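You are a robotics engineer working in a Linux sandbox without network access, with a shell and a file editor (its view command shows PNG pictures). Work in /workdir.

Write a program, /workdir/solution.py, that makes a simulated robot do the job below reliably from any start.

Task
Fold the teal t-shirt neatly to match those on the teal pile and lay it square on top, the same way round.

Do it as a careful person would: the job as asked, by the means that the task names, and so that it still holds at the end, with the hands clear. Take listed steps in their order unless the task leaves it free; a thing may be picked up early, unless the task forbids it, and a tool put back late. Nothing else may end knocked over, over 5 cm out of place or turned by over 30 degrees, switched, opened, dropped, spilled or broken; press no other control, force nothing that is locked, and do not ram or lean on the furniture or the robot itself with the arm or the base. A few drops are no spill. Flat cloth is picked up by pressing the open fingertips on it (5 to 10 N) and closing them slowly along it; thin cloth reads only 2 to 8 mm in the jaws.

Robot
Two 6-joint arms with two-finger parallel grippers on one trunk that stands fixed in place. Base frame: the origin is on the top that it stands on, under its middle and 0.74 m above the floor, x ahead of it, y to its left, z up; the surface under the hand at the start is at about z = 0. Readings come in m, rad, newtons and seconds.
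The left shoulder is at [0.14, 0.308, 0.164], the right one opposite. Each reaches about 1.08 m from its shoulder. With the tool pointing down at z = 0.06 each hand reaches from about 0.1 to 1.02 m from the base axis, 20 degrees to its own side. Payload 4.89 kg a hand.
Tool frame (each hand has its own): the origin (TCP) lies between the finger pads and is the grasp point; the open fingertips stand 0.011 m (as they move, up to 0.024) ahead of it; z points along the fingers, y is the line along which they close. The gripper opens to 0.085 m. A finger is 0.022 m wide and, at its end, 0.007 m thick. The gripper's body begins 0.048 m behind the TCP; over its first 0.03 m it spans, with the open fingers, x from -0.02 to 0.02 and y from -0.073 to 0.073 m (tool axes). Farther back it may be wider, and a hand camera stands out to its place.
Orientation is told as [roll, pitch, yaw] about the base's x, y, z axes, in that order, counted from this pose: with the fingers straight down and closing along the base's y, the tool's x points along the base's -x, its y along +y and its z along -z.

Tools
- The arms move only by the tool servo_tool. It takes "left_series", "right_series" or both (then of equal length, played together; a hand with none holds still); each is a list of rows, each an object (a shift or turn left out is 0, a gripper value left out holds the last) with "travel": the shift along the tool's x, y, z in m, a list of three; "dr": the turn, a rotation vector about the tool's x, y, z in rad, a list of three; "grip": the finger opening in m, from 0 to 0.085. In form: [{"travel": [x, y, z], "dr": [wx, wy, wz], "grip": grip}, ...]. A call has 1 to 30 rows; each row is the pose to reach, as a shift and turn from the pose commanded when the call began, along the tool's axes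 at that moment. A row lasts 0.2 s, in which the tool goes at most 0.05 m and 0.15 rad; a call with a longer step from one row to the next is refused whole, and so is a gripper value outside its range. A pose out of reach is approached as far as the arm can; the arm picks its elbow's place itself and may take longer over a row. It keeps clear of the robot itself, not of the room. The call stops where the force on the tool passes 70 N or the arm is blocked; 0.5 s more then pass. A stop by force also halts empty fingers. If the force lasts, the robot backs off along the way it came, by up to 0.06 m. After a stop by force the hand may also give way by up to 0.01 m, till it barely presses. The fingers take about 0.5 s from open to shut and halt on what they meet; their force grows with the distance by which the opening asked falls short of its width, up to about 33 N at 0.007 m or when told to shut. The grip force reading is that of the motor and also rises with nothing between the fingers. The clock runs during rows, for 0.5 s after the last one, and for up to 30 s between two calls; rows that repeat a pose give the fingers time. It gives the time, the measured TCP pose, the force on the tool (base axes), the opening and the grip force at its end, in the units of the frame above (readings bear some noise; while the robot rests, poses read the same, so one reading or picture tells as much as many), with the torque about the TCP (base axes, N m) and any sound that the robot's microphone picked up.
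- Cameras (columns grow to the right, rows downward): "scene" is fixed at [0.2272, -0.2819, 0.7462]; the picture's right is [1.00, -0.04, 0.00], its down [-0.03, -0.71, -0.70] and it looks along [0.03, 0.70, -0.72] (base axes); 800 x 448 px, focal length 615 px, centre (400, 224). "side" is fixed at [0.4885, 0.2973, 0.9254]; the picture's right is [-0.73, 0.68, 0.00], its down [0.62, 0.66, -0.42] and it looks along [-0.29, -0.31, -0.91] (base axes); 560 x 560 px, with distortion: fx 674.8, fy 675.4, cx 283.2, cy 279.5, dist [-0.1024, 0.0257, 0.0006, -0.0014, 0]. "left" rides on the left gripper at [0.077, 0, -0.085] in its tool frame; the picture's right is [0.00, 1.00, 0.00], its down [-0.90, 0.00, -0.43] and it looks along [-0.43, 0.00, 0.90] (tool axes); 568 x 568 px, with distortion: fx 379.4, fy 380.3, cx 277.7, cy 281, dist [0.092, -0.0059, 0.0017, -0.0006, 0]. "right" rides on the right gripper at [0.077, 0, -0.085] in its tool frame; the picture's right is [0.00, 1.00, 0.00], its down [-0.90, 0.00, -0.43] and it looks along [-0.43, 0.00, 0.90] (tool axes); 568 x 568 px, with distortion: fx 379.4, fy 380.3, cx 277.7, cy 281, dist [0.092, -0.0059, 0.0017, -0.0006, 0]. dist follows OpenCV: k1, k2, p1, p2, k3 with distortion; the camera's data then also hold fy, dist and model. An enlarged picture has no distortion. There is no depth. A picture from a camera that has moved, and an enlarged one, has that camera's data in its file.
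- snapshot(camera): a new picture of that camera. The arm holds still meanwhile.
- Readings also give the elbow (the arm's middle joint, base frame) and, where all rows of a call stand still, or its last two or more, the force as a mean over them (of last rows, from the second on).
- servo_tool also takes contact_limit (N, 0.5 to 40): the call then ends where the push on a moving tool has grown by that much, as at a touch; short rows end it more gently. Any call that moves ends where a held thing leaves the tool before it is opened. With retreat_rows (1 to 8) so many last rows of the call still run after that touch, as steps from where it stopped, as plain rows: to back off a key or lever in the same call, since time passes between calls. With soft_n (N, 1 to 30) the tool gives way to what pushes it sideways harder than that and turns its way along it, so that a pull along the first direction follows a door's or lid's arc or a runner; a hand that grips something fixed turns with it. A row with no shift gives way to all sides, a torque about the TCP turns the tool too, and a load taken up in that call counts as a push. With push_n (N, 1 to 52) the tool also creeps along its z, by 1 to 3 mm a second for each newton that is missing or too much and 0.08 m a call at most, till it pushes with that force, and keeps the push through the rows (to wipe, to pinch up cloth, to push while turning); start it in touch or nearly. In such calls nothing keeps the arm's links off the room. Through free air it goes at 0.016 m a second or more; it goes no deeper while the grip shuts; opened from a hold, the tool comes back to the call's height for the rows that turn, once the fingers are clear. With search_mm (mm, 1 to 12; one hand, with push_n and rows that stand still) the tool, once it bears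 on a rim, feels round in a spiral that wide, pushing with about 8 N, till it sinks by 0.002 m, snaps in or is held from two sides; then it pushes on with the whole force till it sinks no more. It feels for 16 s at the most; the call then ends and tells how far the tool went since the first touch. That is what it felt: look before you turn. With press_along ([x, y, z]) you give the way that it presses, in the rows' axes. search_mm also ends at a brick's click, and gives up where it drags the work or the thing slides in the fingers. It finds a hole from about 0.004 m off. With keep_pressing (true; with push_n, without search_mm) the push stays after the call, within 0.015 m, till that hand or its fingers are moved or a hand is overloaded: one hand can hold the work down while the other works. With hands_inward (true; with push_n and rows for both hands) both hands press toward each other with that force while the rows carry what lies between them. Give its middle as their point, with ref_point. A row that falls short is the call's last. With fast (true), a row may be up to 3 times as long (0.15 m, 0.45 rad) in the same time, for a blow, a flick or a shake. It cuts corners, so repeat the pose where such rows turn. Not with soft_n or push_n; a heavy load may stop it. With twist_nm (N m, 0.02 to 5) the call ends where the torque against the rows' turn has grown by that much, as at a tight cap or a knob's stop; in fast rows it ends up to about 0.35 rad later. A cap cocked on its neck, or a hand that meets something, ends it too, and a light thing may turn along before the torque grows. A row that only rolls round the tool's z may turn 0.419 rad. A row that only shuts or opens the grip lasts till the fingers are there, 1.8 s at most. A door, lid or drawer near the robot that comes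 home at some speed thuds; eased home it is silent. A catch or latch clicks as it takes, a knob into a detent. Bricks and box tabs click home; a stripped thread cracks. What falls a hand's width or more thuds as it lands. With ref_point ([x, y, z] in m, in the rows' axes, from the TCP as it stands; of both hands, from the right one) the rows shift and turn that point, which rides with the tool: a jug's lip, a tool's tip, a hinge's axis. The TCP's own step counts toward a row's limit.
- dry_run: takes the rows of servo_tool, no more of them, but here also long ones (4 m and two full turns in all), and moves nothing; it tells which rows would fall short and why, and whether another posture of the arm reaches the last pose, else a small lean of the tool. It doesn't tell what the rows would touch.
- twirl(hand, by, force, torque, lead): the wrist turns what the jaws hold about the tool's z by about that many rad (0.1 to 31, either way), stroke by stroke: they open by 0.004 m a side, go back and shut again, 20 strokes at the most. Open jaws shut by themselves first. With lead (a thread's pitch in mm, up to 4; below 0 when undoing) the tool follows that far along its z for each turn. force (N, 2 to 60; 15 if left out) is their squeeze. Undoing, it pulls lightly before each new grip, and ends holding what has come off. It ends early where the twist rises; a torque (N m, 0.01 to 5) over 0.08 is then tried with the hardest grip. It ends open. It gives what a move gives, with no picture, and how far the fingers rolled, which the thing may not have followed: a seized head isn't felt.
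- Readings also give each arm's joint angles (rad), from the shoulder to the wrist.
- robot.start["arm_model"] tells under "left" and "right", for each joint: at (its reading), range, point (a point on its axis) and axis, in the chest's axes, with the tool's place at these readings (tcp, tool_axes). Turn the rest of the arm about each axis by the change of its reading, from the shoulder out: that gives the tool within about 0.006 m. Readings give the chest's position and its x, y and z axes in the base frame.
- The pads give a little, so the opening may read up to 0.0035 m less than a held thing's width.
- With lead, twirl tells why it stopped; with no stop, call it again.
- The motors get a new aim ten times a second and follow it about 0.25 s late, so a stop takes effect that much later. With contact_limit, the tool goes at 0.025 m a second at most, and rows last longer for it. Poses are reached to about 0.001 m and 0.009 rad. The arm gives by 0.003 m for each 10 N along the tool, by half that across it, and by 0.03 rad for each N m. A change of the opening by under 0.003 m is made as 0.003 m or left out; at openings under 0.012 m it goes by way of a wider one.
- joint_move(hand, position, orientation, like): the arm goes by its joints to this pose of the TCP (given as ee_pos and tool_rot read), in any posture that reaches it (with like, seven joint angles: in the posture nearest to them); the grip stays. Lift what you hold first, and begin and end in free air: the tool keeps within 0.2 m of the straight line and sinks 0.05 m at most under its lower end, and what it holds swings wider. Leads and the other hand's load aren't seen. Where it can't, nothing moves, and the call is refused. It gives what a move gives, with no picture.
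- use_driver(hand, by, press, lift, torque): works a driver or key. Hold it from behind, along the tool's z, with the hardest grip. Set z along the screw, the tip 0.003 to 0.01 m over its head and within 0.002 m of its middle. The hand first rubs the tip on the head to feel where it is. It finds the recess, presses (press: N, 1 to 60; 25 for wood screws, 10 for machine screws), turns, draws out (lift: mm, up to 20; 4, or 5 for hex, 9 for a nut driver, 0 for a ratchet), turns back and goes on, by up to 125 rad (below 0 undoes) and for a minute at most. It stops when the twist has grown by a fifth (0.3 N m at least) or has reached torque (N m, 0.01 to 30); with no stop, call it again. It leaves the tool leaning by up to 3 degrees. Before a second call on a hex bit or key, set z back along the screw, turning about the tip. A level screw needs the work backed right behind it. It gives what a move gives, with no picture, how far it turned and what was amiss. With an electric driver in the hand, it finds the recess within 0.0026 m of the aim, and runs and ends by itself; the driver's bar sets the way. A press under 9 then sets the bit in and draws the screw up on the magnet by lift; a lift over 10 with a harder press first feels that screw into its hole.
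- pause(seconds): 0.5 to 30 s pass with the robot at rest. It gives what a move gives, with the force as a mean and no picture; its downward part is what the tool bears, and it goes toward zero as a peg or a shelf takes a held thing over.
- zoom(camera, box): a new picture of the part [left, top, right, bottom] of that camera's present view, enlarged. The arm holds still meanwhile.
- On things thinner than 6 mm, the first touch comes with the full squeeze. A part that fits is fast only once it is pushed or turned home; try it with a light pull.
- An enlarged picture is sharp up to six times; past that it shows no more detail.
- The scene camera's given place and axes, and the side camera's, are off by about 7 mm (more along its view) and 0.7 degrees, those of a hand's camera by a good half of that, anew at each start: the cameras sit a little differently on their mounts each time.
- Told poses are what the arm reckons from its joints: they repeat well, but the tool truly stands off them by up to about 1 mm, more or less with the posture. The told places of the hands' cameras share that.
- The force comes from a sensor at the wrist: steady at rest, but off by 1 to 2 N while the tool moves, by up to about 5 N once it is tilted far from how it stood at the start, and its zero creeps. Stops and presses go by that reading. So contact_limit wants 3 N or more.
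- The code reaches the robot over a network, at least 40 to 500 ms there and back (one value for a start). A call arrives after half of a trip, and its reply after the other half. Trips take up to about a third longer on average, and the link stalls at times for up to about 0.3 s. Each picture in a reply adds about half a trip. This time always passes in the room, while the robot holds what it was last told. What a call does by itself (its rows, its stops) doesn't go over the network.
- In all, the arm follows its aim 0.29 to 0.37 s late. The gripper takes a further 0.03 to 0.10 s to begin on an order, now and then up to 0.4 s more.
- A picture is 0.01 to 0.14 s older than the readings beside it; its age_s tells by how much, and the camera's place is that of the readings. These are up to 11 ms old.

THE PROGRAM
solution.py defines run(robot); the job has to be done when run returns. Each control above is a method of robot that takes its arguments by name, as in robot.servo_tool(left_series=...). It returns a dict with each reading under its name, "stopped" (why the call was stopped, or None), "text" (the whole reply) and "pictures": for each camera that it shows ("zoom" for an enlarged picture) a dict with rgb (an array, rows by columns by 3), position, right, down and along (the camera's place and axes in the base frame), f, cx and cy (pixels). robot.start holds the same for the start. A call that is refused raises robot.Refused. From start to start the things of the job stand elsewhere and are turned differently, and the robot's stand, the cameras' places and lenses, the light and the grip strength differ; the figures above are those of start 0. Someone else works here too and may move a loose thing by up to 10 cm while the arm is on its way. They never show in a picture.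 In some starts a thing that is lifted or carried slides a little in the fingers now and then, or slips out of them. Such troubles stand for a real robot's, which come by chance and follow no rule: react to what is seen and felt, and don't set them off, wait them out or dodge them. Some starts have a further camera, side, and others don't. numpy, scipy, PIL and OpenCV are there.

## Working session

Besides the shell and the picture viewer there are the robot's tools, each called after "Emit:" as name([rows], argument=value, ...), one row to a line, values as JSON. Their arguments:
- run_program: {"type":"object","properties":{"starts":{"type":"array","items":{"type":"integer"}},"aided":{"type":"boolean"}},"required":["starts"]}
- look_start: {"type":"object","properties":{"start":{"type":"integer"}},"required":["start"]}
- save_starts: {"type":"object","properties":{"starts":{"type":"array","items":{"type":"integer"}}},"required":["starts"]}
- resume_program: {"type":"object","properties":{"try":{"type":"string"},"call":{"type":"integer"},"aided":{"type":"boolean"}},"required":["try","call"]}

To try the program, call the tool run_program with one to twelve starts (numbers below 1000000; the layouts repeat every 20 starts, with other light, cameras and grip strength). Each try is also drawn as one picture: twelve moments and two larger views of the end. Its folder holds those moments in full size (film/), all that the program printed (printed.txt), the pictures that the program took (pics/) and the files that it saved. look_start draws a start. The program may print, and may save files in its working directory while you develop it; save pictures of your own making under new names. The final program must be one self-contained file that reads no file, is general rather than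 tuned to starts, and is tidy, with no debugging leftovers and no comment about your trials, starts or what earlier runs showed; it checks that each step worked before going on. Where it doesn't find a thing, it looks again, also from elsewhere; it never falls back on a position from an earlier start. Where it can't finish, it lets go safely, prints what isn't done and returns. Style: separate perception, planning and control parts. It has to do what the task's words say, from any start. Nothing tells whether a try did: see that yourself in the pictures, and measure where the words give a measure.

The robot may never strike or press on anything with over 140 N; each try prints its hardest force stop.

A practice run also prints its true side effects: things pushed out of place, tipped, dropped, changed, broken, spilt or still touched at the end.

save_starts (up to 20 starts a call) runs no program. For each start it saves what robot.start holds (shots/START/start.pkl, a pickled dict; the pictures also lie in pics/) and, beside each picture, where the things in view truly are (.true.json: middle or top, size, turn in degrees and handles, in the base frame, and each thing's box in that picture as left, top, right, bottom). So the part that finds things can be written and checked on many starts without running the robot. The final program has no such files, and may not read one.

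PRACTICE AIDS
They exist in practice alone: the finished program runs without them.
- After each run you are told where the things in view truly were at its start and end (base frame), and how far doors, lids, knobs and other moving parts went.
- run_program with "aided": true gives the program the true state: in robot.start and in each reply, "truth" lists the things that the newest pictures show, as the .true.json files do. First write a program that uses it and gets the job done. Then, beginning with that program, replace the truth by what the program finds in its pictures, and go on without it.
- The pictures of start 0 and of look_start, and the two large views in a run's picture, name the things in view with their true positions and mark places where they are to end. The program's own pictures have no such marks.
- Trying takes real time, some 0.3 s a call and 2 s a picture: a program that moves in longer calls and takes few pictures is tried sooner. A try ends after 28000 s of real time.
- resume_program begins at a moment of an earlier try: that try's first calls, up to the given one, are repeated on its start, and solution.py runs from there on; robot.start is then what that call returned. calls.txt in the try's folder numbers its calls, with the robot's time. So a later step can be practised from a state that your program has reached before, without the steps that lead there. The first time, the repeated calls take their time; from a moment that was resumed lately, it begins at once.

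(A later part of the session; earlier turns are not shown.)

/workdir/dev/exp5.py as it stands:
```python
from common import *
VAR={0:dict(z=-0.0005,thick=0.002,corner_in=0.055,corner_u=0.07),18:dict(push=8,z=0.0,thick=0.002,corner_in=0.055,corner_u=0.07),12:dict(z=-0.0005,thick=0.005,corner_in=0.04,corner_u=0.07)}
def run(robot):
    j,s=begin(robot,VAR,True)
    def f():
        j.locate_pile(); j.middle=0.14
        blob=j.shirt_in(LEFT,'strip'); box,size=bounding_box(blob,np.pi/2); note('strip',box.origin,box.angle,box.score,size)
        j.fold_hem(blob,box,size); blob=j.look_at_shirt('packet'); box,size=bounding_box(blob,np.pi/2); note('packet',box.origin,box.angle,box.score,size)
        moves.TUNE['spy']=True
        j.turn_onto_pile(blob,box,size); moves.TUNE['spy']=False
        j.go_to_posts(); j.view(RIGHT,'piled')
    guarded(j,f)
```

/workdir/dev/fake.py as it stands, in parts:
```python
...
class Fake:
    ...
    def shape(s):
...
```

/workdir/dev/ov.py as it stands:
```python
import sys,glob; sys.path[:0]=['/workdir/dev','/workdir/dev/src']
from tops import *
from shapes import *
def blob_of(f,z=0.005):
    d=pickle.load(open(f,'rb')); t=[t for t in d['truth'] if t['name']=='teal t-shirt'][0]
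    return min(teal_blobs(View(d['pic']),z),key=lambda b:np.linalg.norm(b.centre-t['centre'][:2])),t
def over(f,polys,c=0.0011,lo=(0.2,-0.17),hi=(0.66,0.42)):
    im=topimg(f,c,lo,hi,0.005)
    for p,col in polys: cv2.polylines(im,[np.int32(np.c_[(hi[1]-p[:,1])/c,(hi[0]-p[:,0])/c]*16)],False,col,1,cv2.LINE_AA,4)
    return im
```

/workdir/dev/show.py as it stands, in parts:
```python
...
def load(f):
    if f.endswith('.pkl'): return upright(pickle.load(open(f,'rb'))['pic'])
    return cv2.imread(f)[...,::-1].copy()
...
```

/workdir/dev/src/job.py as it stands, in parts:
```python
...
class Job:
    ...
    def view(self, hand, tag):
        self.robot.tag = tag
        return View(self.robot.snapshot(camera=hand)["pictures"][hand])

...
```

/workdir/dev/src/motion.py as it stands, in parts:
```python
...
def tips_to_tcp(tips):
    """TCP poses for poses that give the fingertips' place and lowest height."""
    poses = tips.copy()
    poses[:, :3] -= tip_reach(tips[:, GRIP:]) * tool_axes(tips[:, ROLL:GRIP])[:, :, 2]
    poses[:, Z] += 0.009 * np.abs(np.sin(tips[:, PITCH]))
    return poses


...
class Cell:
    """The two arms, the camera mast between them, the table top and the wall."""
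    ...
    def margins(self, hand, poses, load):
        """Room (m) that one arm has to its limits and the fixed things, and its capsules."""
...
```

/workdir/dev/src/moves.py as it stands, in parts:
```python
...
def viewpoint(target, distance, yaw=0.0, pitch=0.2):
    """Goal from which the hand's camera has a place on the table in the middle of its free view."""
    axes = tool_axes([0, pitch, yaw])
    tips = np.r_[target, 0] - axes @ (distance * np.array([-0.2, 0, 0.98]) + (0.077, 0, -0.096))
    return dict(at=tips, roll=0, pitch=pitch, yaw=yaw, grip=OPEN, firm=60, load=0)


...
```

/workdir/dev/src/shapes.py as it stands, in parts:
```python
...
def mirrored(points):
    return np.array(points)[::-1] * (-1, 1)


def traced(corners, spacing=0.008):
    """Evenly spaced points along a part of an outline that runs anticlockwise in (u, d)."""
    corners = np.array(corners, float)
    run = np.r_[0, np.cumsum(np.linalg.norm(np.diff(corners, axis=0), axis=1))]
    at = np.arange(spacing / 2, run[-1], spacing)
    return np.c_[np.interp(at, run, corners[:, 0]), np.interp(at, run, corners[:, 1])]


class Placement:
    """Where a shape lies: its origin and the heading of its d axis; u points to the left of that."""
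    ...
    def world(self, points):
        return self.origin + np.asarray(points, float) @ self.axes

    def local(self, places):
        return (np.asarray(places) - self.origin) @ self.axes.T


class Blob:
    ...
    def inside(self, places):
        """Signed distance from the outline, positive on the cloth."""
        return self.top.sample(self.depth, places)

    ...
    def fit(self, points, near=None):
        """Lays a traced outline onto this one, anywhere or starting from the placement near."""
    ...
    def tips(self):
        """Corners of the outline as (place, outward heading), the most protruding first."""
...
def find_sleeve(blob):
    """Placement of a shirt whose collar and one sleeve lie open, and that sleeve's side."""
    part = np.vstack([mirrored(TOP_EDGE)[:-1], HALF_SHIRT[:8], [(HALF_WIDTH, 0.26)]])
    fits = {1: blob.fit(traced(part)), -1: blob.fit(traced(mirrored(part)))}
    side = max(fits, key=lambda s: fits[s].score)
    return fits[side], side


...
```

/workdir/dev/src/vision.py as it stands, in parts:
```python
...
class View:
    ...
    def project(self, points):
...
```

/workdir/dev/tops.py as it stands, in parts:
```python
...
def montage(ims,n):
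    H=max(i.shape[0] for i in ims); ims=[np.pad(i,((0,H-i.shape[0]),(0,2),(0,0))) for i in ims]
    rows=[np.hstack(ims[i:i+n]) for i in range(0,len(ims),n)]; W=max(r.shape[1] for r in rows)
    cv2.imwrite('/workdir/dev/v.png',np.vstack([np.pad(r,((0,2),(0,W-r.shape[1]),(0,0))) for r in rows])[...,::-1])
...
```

View /workdir/dev/v.png

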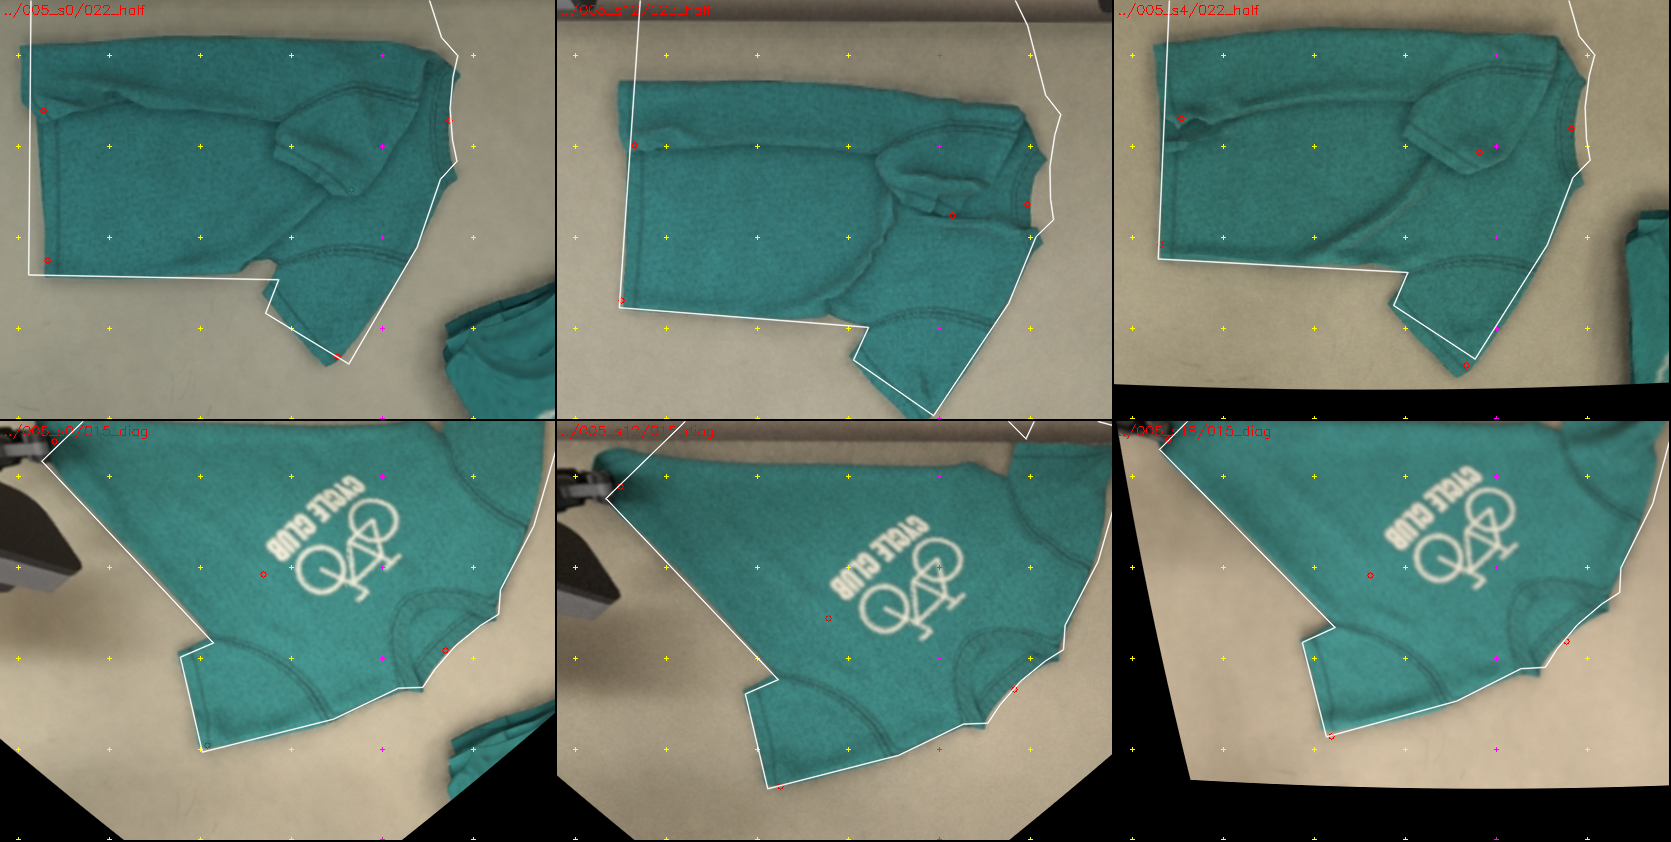

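```bash
cd /workdir/dev; python - <<'E'
from ov import *
import shapes
from moves import *
fs=[glob.glob(f'../runs/005_start{k}/*_diag.pkl')[0] for k in (0,2,3,4,6,12,16,18)]
B=[blob_of(f) for f in fs]; P0=[find_sleeve(b)[0] for b,_ in B]
def verts(v):
    top=[(0,v[0]),(0.035,v[1]),(v[2],0),(v[3],v[4]),(v[5],v[6])]
    return np.vstack([mirrored(top[:4])[:-1],top,[(v[7],v[8]),(v[9],v[10]),(v[11],v[12]),(v[13],0.36)]])
v0=np.array([.008,.005,.058,.078,.018,.153,.043,.282,.117,.227,.209,.19,.195,.187]); V0=verts(v0)
N=[max(2,int(np.linalg.norm(a-b)/0.006)) for a,b in zip(V0,V0[1:])]
def pts(V): return np.vstack([a+(b-a)*np.linspace(.15,.85,n)[:,None] for a,b,n in zip(V,V[1:],N)])
def res(x):
    p=pts(verts(x[:14])); r=[0.3*(x[:14]-v0)]
    for i,(b,t) in enumerate(B):
        P=Placement(x[14+3*i:16+3*i],x[16+3*i]); r+=[b.inside(P.world(p)),[1.5*P.local(t['neck'][:2])[0]]]
    return np.concatenate(r)
x=optimize.least_squares(res,np.r_[v0,np.ravel([[*P.origin,P.angle] for P in P0])],loss='soft_l1',f_scale=.003).x
print(np.round(verts(x[:14])[3:],3).tolist())
for i,(b,t) in enumerate(B): print(np.round(Placement(x[14+3*i:16+3*i],x[16+3*i]).local(np.array([t['own_corners'][1][:2],t['own_corners'][2][:2],t['neck'][:2]])),3).tolist())
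# look feasibility
st=pickle.load(open('../shots/2/start.pkl','rb')); cell=Cell(st,0.735)
for x in (0.3,0.36,0.44):
  for d in (0.58,0.64):
    print(x,d,[[round(float(cell.margins('left',tips_to_tcp(np.array([[*viewpoint((x,y),d,0,p)['at'],0,p,0,OPEN]])),np.zeros(1))[0][0]),2) for p in (0,.1,.2,.3,.4)] for y in (0.05,0.15,0.25)])
E
```

```text
[[0.0, 0.01], [0.035, 0.007], [0.055, 0.0], [0.077, 0.017], [0.163, 0.045], [0.273, 0.112], [0.22, 0.205], [0.181, 0.198], [0.179, 0.36]]
[[0.162, 0.472], [0.266, 0.113], [0.002, 0.012]]
[[0.139, 0.451], [0.259, 0.106], [-0.004, 0.009]]
[[0.152, 0.468], [0.259, 0.115], [-0.001, 0.014]]
[[0.15, 0.469], [0.258, 0.108], [-0.003, 0.007]]
[[0.148, 0.458], [0.26, 0.107], [0.002, 0.006]]
[[0.166, 0.465], [0.263, 0.104], [0.001, 0.006]]
[[0.153, 0.468], [0.264, 0.108], [-0.0, 0.007]]
[[0.172, 0.467], [0.269, 0.108], [0.011, 0.004]]
0.3 0.58 [[0.11, 0.11, 0.11, 0.11, 0.11], [0.11, 0.11, 0.11, 0.11, 0.11], [0.07, 0.11, 0.11, 0.11, 0.11]]
0.3 0.64 [[0.11, 0.11, 0.11, 0.09, 0.03], [0.11, 0.11, 0.11, 0.11, 0.1], [0.06, 0.11, 0.11, 0.11, 0.11]]
0.36 0.58 [[0.11, 0.11, 0.11, 0.11, 0.08], [0.11, 0.11, 0.11, 0.11, 0.08], [0.1, 0.11, 0.11, 0.11, 0.08]]
0.36 0.64 [[0.11, 0.11, 0.1, 0.03, -0.07], [0.11, 0.11, 0.11, 0.1, 0.02], [0.1, 0.11, 0.11, 0.11, 0.07]]
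0.44 0.58 [[0.11, 0.11, 0.11, 0.04, -0.07], [0.11, 0.11, 0.11, 0.07, -0.0], [0.11, 0.11, 0.11, 0.07, -0.0]]
0.44 0.64 [[0.11, 0.1, 0.02, -0.1, -0.22], [0.11, 0.11, 0.09, -0.0, -0.12], [0.11, 0.11, 0.11, 0.06, -0.06]]
```

```bash
cd /workdir/dev; python - <<'E'
from ov import *
ims=[]
for k in (0,12,18,4,16,3,6,2,15,1,7):
    f=glob.glob(f'../runs/005_start{k}/*_tail.pkl')[0]; b,t=blob_of(f,0.004)
    tip,a=max(b.tips(),key=lambda t:t[0][1])
    C=b.fit(traced([(0,0.05),(0,0),(0.05,0)],0.004)[::1],Placement(tip,a+np.pi-np.pi/4))
    g=np.arange(-0.01,0.07,0.001); W=C.world(np.stack(np.meshgrid(g,g,indexing='ij'),-1))
    px=b.top.view.project(np.dstack([W,np.full(W.shape[:2],0.004)])).astype(np.float32)
    im=cv2.remap(b.top.view.rgb,px[...,0],px[...,1],cv2.INTER_LINEAR); L=np.log(im[...,1:].mean(-1)+5.)
    dip=cv2.GaussianBlur(L,(0,0),3.5)-cv2.GaussianBlur(L,(0,0),0.8)
    pu=dip[20:32,35:62].mean(1); pd=dip[35:62,20:32].mean(0)
    inner=np.percentile(np.abs(dip[32:62,32:62]),97)
    print(k,'score %.2f ang %.2f stitch along d %.3f at %d, along u %.3f at %d inner %.3f'%(C.score,C.angle,pu.max(),pu.argmax()+10,pd.max(),pd.argmax()+10,inner))
    ims.append(cv2.resize(im,None,fx=3.5,fy=3.5,interpolation=cv2.INTER_CUBIC))
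montage(ims,6)
E
```

```text
0 score 0.95 ang -2.20 stitch along d 0.016 at 17, along u 0.069 at 16 inner 0.040
12 score 0.95 ang -2.27 stitch along d 0.013 at 17, along u 0.069 at 14 inner 0.042
18 score 0.95 ang -2.60 stitch along d 0.013 at 11, along u 0.065 at 14 inner 0.037
4 score 0.95 ang -2.07 stitch along d 0.021 at 11, along u 0.062 at 16 inner 0.039
16 score 0.96 ang -2.62 stitch along d 0.018 at 19, along u 0.070 at 14 inner 0.040
3 score 0.96 ang -3.07 stitch along d 0.012 at 18, along u 0.066 at 14 inner 0.032
6 score 0.76 ang -3.04 stitch along d 0.015 at 14, along u -0.000 at 21 inner 0.070
2 score 0.85 ang -2.29 stitch along d 0.024 at 13, along u 0.017 at 10 inner 0.128
15 score 0.94 ang -3.14 stitch along d 0.082 at 21, along u 0.057 at 11 inner 0.235
1 score 0.95 ang -2.58 stitch along d 0.062 at 16, along u 0.002 at 19 inner 0.054
7 score 0.80 ang -2.39 stitch along d 0.127 at 19, along u 0.001 at 14 inner 0.109
```

View /workdir/dev/v.png

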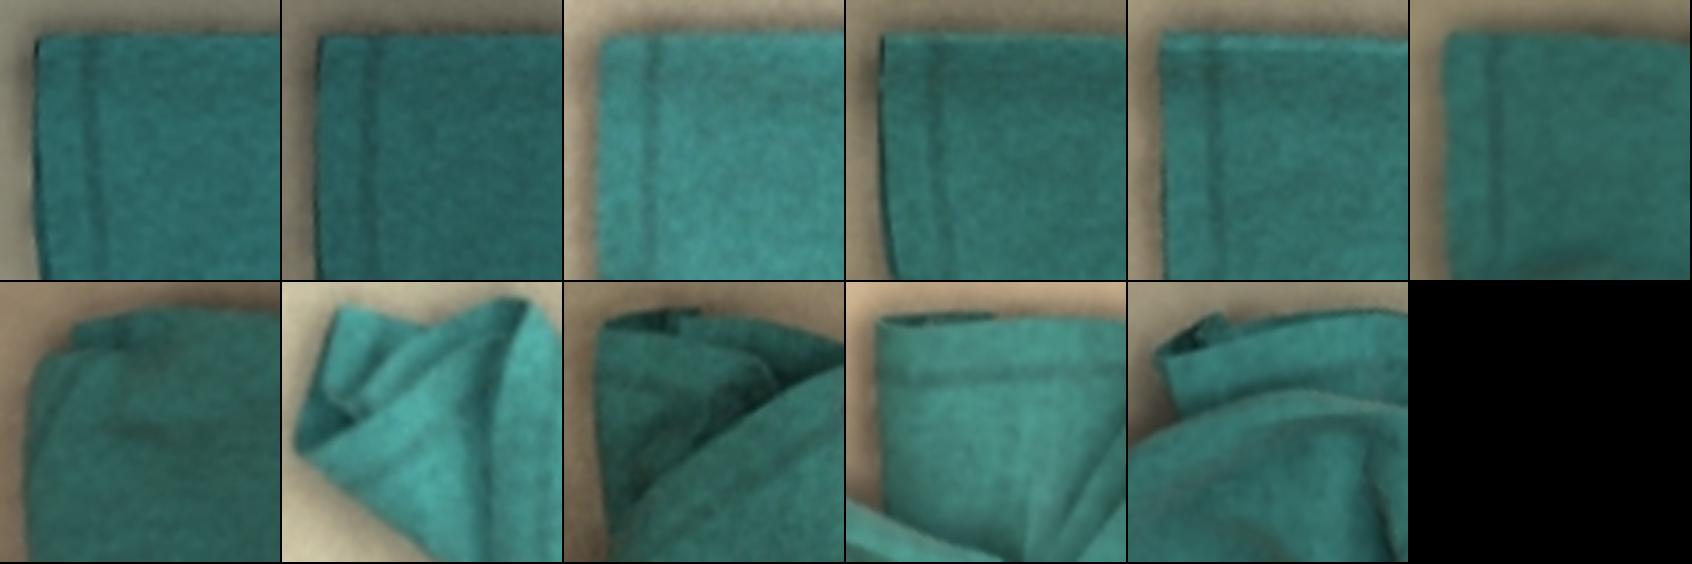

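```bash
cd /workdir; wc -l dev/src/*.py dev/*.py; cat solution.py
```

```text
  342 dev/src/job.py
   97 dev/src/kinematics.py
  230 dev/src/motion.py
  110 dev/src/moves.py
  180 dev/src/shapes.py
   88 dev/src/vision.py
   23 dev/calib.py
   34 dev/common.py
   13 dev/dbg.py
  113 dev/exp3.py
   30 dev/exp4.py
   12 dev/exp5.py
   60 dev/fake.py
   40 dev/kin.py
   47 dev/lib0.py
   81 dev/lib1.py
   25 dev/mont.py
   10 dev/ov.py
   22 dev/piled.py
   15 dev/show.py
   32 dev/spy.py
    6 dev/t1.py
   19 dev/t2.py
   13 dev/tf.py
   21 dev/tops.py
   27 dev/tv.py
 1690 total
import sys
sys.path.insert(0,'/workdir/dev')
from exp5 import run
```

```bash
cd /workdir/dev/src; cat kinematics.py motion.py
```

```text
import numpy as np
from scipy.spatial.transform import Rotation

HANDS = ("left", "right")
TOOL_DOWN = np.diag([-1.0, 1.0, -1.0])
X, Y, Z, ROLL, PITCH, YAW, GRIP = range(7)
OPEN = 0.085


def unit(v):
    v = np.asarray(v, float)
    return v / np.maximum(np.linalg.norm(v, axis=-1, keepdims=True), 1e-12)


def wrap(angle):
    return (angle + np.pi) % (2 * np.pi) - np.pi


def heading(v):
    return float(np.arctan2(v[1], v[0]))


def direction(angle):
    return np.array([np.cos(angle), np.sin(angle)])


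def tool_axes(angles):
    """Rotation matrices of the tool for [roll, pitch, yaw] rows."""
    return Rotation.from_euler("xyz", angles).as_matrix() @ TOOL_DOWN


def segment_gaps(a0, a1, b0, b1):
    """Shortest distances between segments; the arguments broadcast."""
    u, v, w = a1 - a0, b1 - b0, a0 - b0
    uu, vv, uv = (u * u).sum(-1) + 1e-12, (v * v).sum(-1) + 1e-12, (u * v).sum(-1)
    uw, vw = (u * w).sum(-1), (v * w).sum(-1)
    s = np.clip((uv * vw - vv * uw) / np.maximum(uu * vv - uv * uv, 1e-12), 0, 1)
    t = np.clip((uv * s + vw) / vv, 0, 1)
    s = np.clip((uv * t - uw) / uu, 0, 1)
    return np.linalg.norm(w + s[..., None] * u - t[..., None] * v, axis=-1)


class Arm:
    """Closed-form posture of one arm (elbow up) and its outline as capsules."""

    # pedestal, shoulder, upper arm, elbow, forearm, wrist 1, 2 and 3, knuckles, fingers, camera
    RADII = np.array([0.075, 0.06, 0.055, 0.06, 0.045, 0.045, 0.045, 0.045, 0.025, 0.015, 0.025])
    HAND_PARTS = slice(5, None)

    def __init__(self, model, chest):
        points = np.array(model["point"])[[0, 1, 3, 4, 5, 6]] + chest
        across = np.array(model["axis"][1])
        self.base = points[0]
        self.side = 1.0 if self.base[1] < 0 else -1.0
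        self.limits = np.array(model["range"])[[0, 1, 3, 4, 5, 6]]
        flat = points - np.outer(points @ across, across)
        self.upper, self.fore = np.linalg.norm(np.diff(flat[1:4], axis=0), axis=1)
        self.wrist = abs((points[5] - points[4]) @ model["axis"][5])
        self.offset = abs((points[5] - points[0]) @ across)
        self.tool = abs((model["tcp"] + chest - points[4]) @ model["axis"][6])

    def solve(self, poses):
        """Joint angles, the margin (rad) to limits and singularities, and capsules for each pose."""
        axes = tool_axes(poses[:, ROLL:GRIP])
        tcp, (tx, ty, tz) = poses[:, :3], axes.transpose(2, 0, 1)
        up = np.array([0.0, 0.0, 1.0])
        hub = tcp - self.tool * tz
        rel = hub - self.base
        radius = np.hypot(rel[:, 0], rel[:, 1])
        swing = np.arctan2(rel[:, 1], rel[:, 0]) - self.side * np.arcsin(np.minimum(self.offset / radius, 1))
        out = np.c_[np.cos(swing), np.sin(swing), 0 * swing]
        inward = self.side * np.cross(up, out)
        link = unit(self.side * np.cross(tz, inward))
        knee = hub - self.wrist * link
        r, h = ((knee - self.base) * out).sum(1), knee[:, 2] - self.base[2]
        bend = (r * r + h * h - self.upper ** 2 - self.fore ** 2) / (2 * self.upper * self.fore)
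        q3 = np.arccos(np.clip(bend, -1, 1))
        q2 = np.arctan2(r, h) - np.arctan2(self.fore * np.sin(q3), self.upper + self.fore * np.cos(q3))
        q4 = q2 + q3 + np.pi / 2 - np.arctan2((link * out).sum(1), link[:, 2])
        q4 = wrap(q4 - self.limits[3].mean()) + self.limits[3].mean()
        q5 = np.arccos(np.clip((tz * inward).sum(1), -1, 1))
        q6 = self.side * np.arctan2((link * ty).sum(1), -(link * tx).sum(1))
        joints = np.c_[self.side * swing, q2, q3, q4, q5, q6]
        margin = np.minimum(joints - self.limits[:, 0], self.limits[:, 1] - joints).min(1)
        margin = np.min([margin, 4 * (0.98 - bend), np.sin(q5) - 0.25, 5 * (radius - self.offset - 0.04)], axis=0)

        hinge = np.broadcast_to(self.base, hub.shape)
        elbow = hinge + self.upper * (np.sin(q2)[:, None] * out + np.cos(q2)[:, None] * up)
        shift = self.offset * inward
        jaw = (poses[:, GRIP:] / 2 + 0.003) * ty
        knuckle = (0.038 + 0.13 * poses[:, GRIP:]) * ty
        capsules = [(hinge - 0.16 * up, hinge), (hinge, hinge + 1.1 * shift), (hinge + shift, elbow + shift),
                    (elbow + 1.1 * shift, elbow), (elbow, knee - shift), (knee - 1.1 * shift, knee),
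                    (knee - 0.015 * link, hub), (hub - 0.015 * tz, tcp - 0.11 * tz),
                    (tcp - 0.075 * tz - knuckle, tcp - 0.075 * tz + knuckle), (tcp - jaw, tcp + jaw),
                    (tcp - 0.13 * tz - 0.05 * tx, tcp - 0.095 * tz + 0.08 * tx)]
        return joints, margin, np.array(capsules).transpose(1, 2, 0, 3)
from kinematics import *


def tip_reach(opening):
    """How far the fingertips stand ahead of the TCP at an opening."""
    return 0.024 - 0.057 + np.sqrt(0.057 ** 2 - np.maximum(opening / 2 - 0.006, 0) ** 2)


def tips_to_tcp(tips):
    """TCP poses for poses that give the fingertips' place and lowest height."""
    poses = tips.copy()
    poses[:, :3] -= tip_reach(tips[:, GRIP:]) * tool_axes(tips[:, ROLL:GRIP])[:, :, 2]
    poses[:, Z] += 0.009 * np.abs(np.sin(tips[:, PITCH]))
    return poses


def tcp_to_tips(pose):
    return 2 * pose - tips_to_tcp(pose[None])[0]


class Route:
    """Fingertip rows for both hands. Pitch is only a wish: Cell.plan settles it."""

    FIELDS = {"z": Z, "roll": ROLL, "pitch": PITCH, "yaw": YAW, "grip": GRIP}

    def __init__(self, cell, poses):
        self.cell, self.breaks, self.surcharge = cell, {}, 0.0
        self.rows = {h: [tcp_to_tips(poses[h])] for h in HANDS}
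        self.firm = {h: [1.0] for h in HANDS}
        self.load = {h: [0.0] for h in HANDS}

    def at(self, hand):
        return self.rows[hand][-1]

    def to(self, goals, rows=1, step=0.048, turn=0.3, curved=False):
        """Adds a leg. goals maps hands to dicts with any of at, FIELDS, firm (how much
        the pitch matters from there on) and load (how far cloth hangs under the fingers)."""
        ends = {}
        for hand in HANDS:
            end, goal = self.at(hand).copy(), goals.get(hand, {})
            place = goal.get("at", ())
            end[:len(place)] = place
            for name, index in self.FIELDS.items():
                end[index] = goal.get(name, end[index])
            change = end - self.at(hand)
            rows = max(rows, np.linalg.norm(change[:3]) / step, np.linalg.norm(change[ROLL:GRIP]) / turn)
            ends[hand] = end
        rows = int(np.ceil(rows))
        for hand in HANDS:
            start, goal, pivot = self.at(hand), goals.get(hand, {}), self.cell.bases[hand]
            leg = np.linspace(start, ends[hand], rows + 1)[1:]
            if curved:
                radii = np.linspace(*(np.linalg.norm(p[:2] - pivot) for p in (start, ends[hand])), rows + 1)[1:]
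                leg[:, :2] = pivot + radii[:, None] * unit(leg[:, :2] - pivot)
            self.rows[hand] += list(leg)
            firm = goal.get("firm", self.firm[hand][-1])
            self.firm[hand] += [min(firm, 1.0) if curved and goal else firm] * (rows - 1) + [firm]
            self.load[hand] += [goal.get("load", self.load[hand][-1])] * rows
        return self

    def pause_here(self, **options):
        """Ends a piece, which is to be played with these options of servo_tool."""
        self.breaks[len(self.rows["left"]) - 1] = options
        return self


class Plan:
    def __init__(self, poses, breaks, cost, margin):
        self.cost, self.margin = cost, margin
        cuts = sorted({0, *breaks, len(poses["left"]) - 1})
        self.pieces = [{h: poses[h][a + 1:b + 1] for h in HANDS} for a, b in zip(cuts, cuts[1:])]
        self.options = [breaks.get(b, {}) for b in cuts[1:]]


class Cell:
    """The two arms, the camera mast between them, the table top and the wall."""

    MAST = np.array([[[0.0, 0.0, 0.0], [0.03, 0.0, 0.1]], [[0.01, 0.0, 0.12], [-0.25, 0.0, 1.0]]])
    MAST_RADII = np.array([0.05, 0.025])
    LAMP_HEIGHT = 1.1
    PITCHES = np.arange(-12, 13) * 0.1
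    COMFORT = 0.025
    KEEP_OUT = np.repeat([0.025, 0.01], [5, 6])

    def __init__(self, start, wall):
        chest = np.array(start["chest position"])
        self.arms = {h: Arm(start["arm_model"][h], chest) for h in HANDS}
        self.bases = {h: self.arms[h].base[:2] for h in HANDS}
        self.wall = wall

    def margins(self, hand, poses, load):
        """Room (m) that one arm has to its limits and the fixed things, and its capsules."""
        arm = self.arms[hand]
        joints, slack, ends = arm.solve(poses)
        radii, part = Arm.RADII, Arm.HAND_PARTS
        wrist_turn = arm.side * (joints[:, 0] * arm.side - poses[:, YAW])
        room = [0.15 * slack, 0.15 * (arm.limits[5, 1] + 0.5 - np.abs(wrist_turn)),
                (self.wall - ends[..., X].max(0) - radii).min(1),
                (self.LAMP_HEIGHT - ends[..., Z].max(0) - radii).min(1),
                (ends[..., Z].min(0) - radii)[:, [5, 6, 7, 8, 10]].min(1)]
        gaps = segment_gaps(ends[0, :, 2:, None], ends[1, :, 2:, None], self.MAST[:, 0], self.MAST[:, 1])
        room.append((gaps - radii[2:, None] - self.MAST_RADII).min((1, 2)))
        gaps = segment_gaps(ends[0, :, 6:, None], ends[1, :, 6:, None], ends[0, :, None, :3], ends[1, :, None, :3])
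        room.append((gaps - radii[6:, None] - radii[:3]).min((1, 2)) + 0.01)
        gaps = segment_gaps(ends[0, :, 8:], ends[1, :, 8:], ends[0, :, 4:5], ends[1, :, 4:5])
        room.append((gaps - radii[8:] - radii[4]).min(1))
        bottom = poses[:, :3] - np.minimum(load, poses[:, Z])[:, None] * (0, 0, 1)
        gaps = segment_gaps(poses[:, None, :3], bottom[:, None], ends[0, :, :3], ends[1, :, :3])
        room.append((gaps - radii[:3]).min(1))
        return np.min(room, axis=0), ends

    @staticmethod
    def between(ends, others):
        """Room between the outer parts of one arm and the whole of the other."""
        gaps = segment_gaps(ends[0, ..., 4:, None, :], ends[1, ..., 4:, None, :],
                            others[0, ..., None, :, :], others[1, ..., None, :, :])
        return (gaps - Arm.RADII[4:, None] - Arm.RADII - Cell.KEEP_OUT).min((-1, -2))

    def _smoothest(self, cost, start, limit):
        """Cheapest run of pitches through a rows-by-pitches cost table."""
        change = np.abs(self.PITCHES[:, None] - self.PITCHES)
        moving = np.where(change < limit, 0.5 * change + 20 * change ** 2, 1e6)
        total, back = 300 * (self.PITCHES - start) ** 2, []
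        for row in cost[1:]:
            options = total + moving
            back.append(options.argmin(1))
            total = options.min(1) + row
        run = [total.argmin()]
        for pointers in back[::-1]:
            run.append(pointers[run[-1]])
        return np.array(run[::-1]), total.min()

    def plan(self, route):
        """Picks each row's pitch so that both arms have room."""
        count, tables = len(self.PITCHES), {}
        for hand in HANDS:
            tips = np.array(route.rows[hand])
            grid = np.repeat(tips[:, None], count, 1)
            grid[..., PITCH] = self.PITCHES
            room, ends = self.margins(hand, tips_to_tcp(grid.reshape(-1, 7)), np.repeat(route.load[hand], count))
            wish = np.array(route.firm[hand])[:, None] * (self.PITCHES - tips[:, PITCH:YAW]) ** 2
            tables[hand] = tips, room.reshape(-1, count), ends.reshape(2, len(tips), count, -1, 3), wish
        runs, costs, rooms, poses = {}, {}, {}, {}
        for hand, other in (HANDS, HANDS[::-1], HANDS, HANDS[::-1]):
            tips, room, ends, wish = tables[hand]
            index = np.arange(len(tips))
            if other in runs:
                others = tables[other][2][:, index, runs[other], None]
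                room = np.minimum(room, np.minimum(self.between(ends, others), self.between(others, ends)))
            penalty = 1.5 * (np.maximum(self.COMFORT - room, 0) / 0.01) ** 2 + 3000 * np.maximum(-room, 0)
            runs[hand], costs[hand] = self._smoothest(wish + penalty, tips[0, PITCH], 0.25)
            rooms[hand] = room[index, runs[hand]]
        for hand in HANDS:
            tips = tables[hand][0]
            tips[1:, PITCH] = self.PITCHES[runs[hand][1:]]
            poses[hand] = tips_to_tcp(tips)
        margin = min(rooms[h][1:].min() - min(rooms[h][0], 0) for h in HANDS)
        return Plan(poses, route.breaks, sum(costs.values()) + 0.3 * len(poses["left"]) + route.surcharge, margin)

    def yaw_choices(self, hand, place, jaw_angle):
        """The two yaws that close the jaws along a direction and suit the wrist at a place."""
        natural = heading(np.asarray(place[:2]) - self.bases[hand]) - 0.3 * self.arms[hand].side
        return [natural + wrap(jaw_angle + turn - natural) for turn in (-np.pi / 2, np.pi / 2)]


class Driver:
    """Plays rows of TCP poses and keeps track of what was commanded."""

    def __init__(self, robot):
        self.robot, self.reading = robot, robot.start
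        self.poses = {h: self.measured(h) for h in HANDS}

    def measured(self, hand, yaw_near=0.0):
        roll, pitch, yaw = self.reading[hand + "_tool_rot"]
        return np.r_[self.reading[hand + "_ee_pos"], roll, pitch, yaw_near + wrap(yaw - yaw_near),
                     min(self.reading[hand + "_opening"], OPEN)]

    def opening(self, hand):
        return self.reading[hand + "_opening"]

    def force(self, hand):
        return np.array(self.reading[hand + "_contact_force"])

    def play(self, piece, **options):
        """Returns why the move ended early, or None."""
        both = np.stack([np.vstack([self.poses[h], piece[h]]) for h in HANDS], 1)
        rows = [both[0]]
        for a, b in zip(both, both[1:]):
            limit = 1.0 if options else 3.0
            need = max(np.linalg.norm((b - a)[:, :3], axis=1).max() / 0.049,
                       np.abs((b - a)[:, ROLL:GRIP]).sum(1).max() / 0.148) / limit
            rows += list(np.linspace(a, b, int(need) + 2)[1:])
        calls = -(-(len(rows) - 1) // 30)
        for part in np.array_split(np.array(rows[1:]), calls):
            trouble = self._call({h: part[:, i] for i, h in enumerate(HANDS)}, options)
            if trouble:
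                return trouble
        return None

    def _call(self, piece, options):
        arguments = dict(options)
        for hand in HANDS:
            path = np.vstack([self.poses[hand], piece[hand]])
            steps = np.diff(path, axis=0)
            if np.abs(steps).max() < 1e-7 and (hand == "left" or "left_series" in arguments):
                continue
            axes = tool_axes(path[:, ROLL:GRIP])
            travel = (path[1:, :3] - path[0, :3]) @ axes[0]
            turns = Rotation.from_matrix(axes[0].T @ axes[1:]).as_rotvec()
            series = [{"travel": t.tolist(), "dr": r.tolist()} for t, r in zip(travel, turns)]
            for row, grip, step in zip(series, path[1:, GRIP], steps[:, GRIP]):
                if abs(step) > 1e-6:
                    row["grip"] = float(np.clip(grip, 0, OPEN))
            arguments[hand + "_series"] = series
            if np.linalg.norm(steps[:, :3], axis=1).max() > 0.0495 or np.abs(steps[:, ROLL:GRIP]).sum(1).max() > 0.149:
                arguments["fast"] = True
        self.reading = self.robot.servo_tool(**arguments)
        trouble = self.reading["stopped"]
        for hand in HANDS:
            goal = piece[hand][-1]
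            now = self.measured(hand, goal[YAW])
            short = hand + " hand out of reach" in self.reading["text"] and (
                np.linalg.norm((now - goal)[:3]) > 0.006 or np.abs(now - goal)[ROLL:GRIP].max() > 0.04)
            if self.reading["stopped"] or short or "push_n" in options:
                now[GRIP] = goal[GRIP] if not self.reading["stopped"] else now[GRIP] * (now[GRIP] > 0.025)
                goal = now
            if short and not trouble:
                trouble = hand + " hand fell short"
            self.poses[hand] = goal.copy()
        return trouble
```

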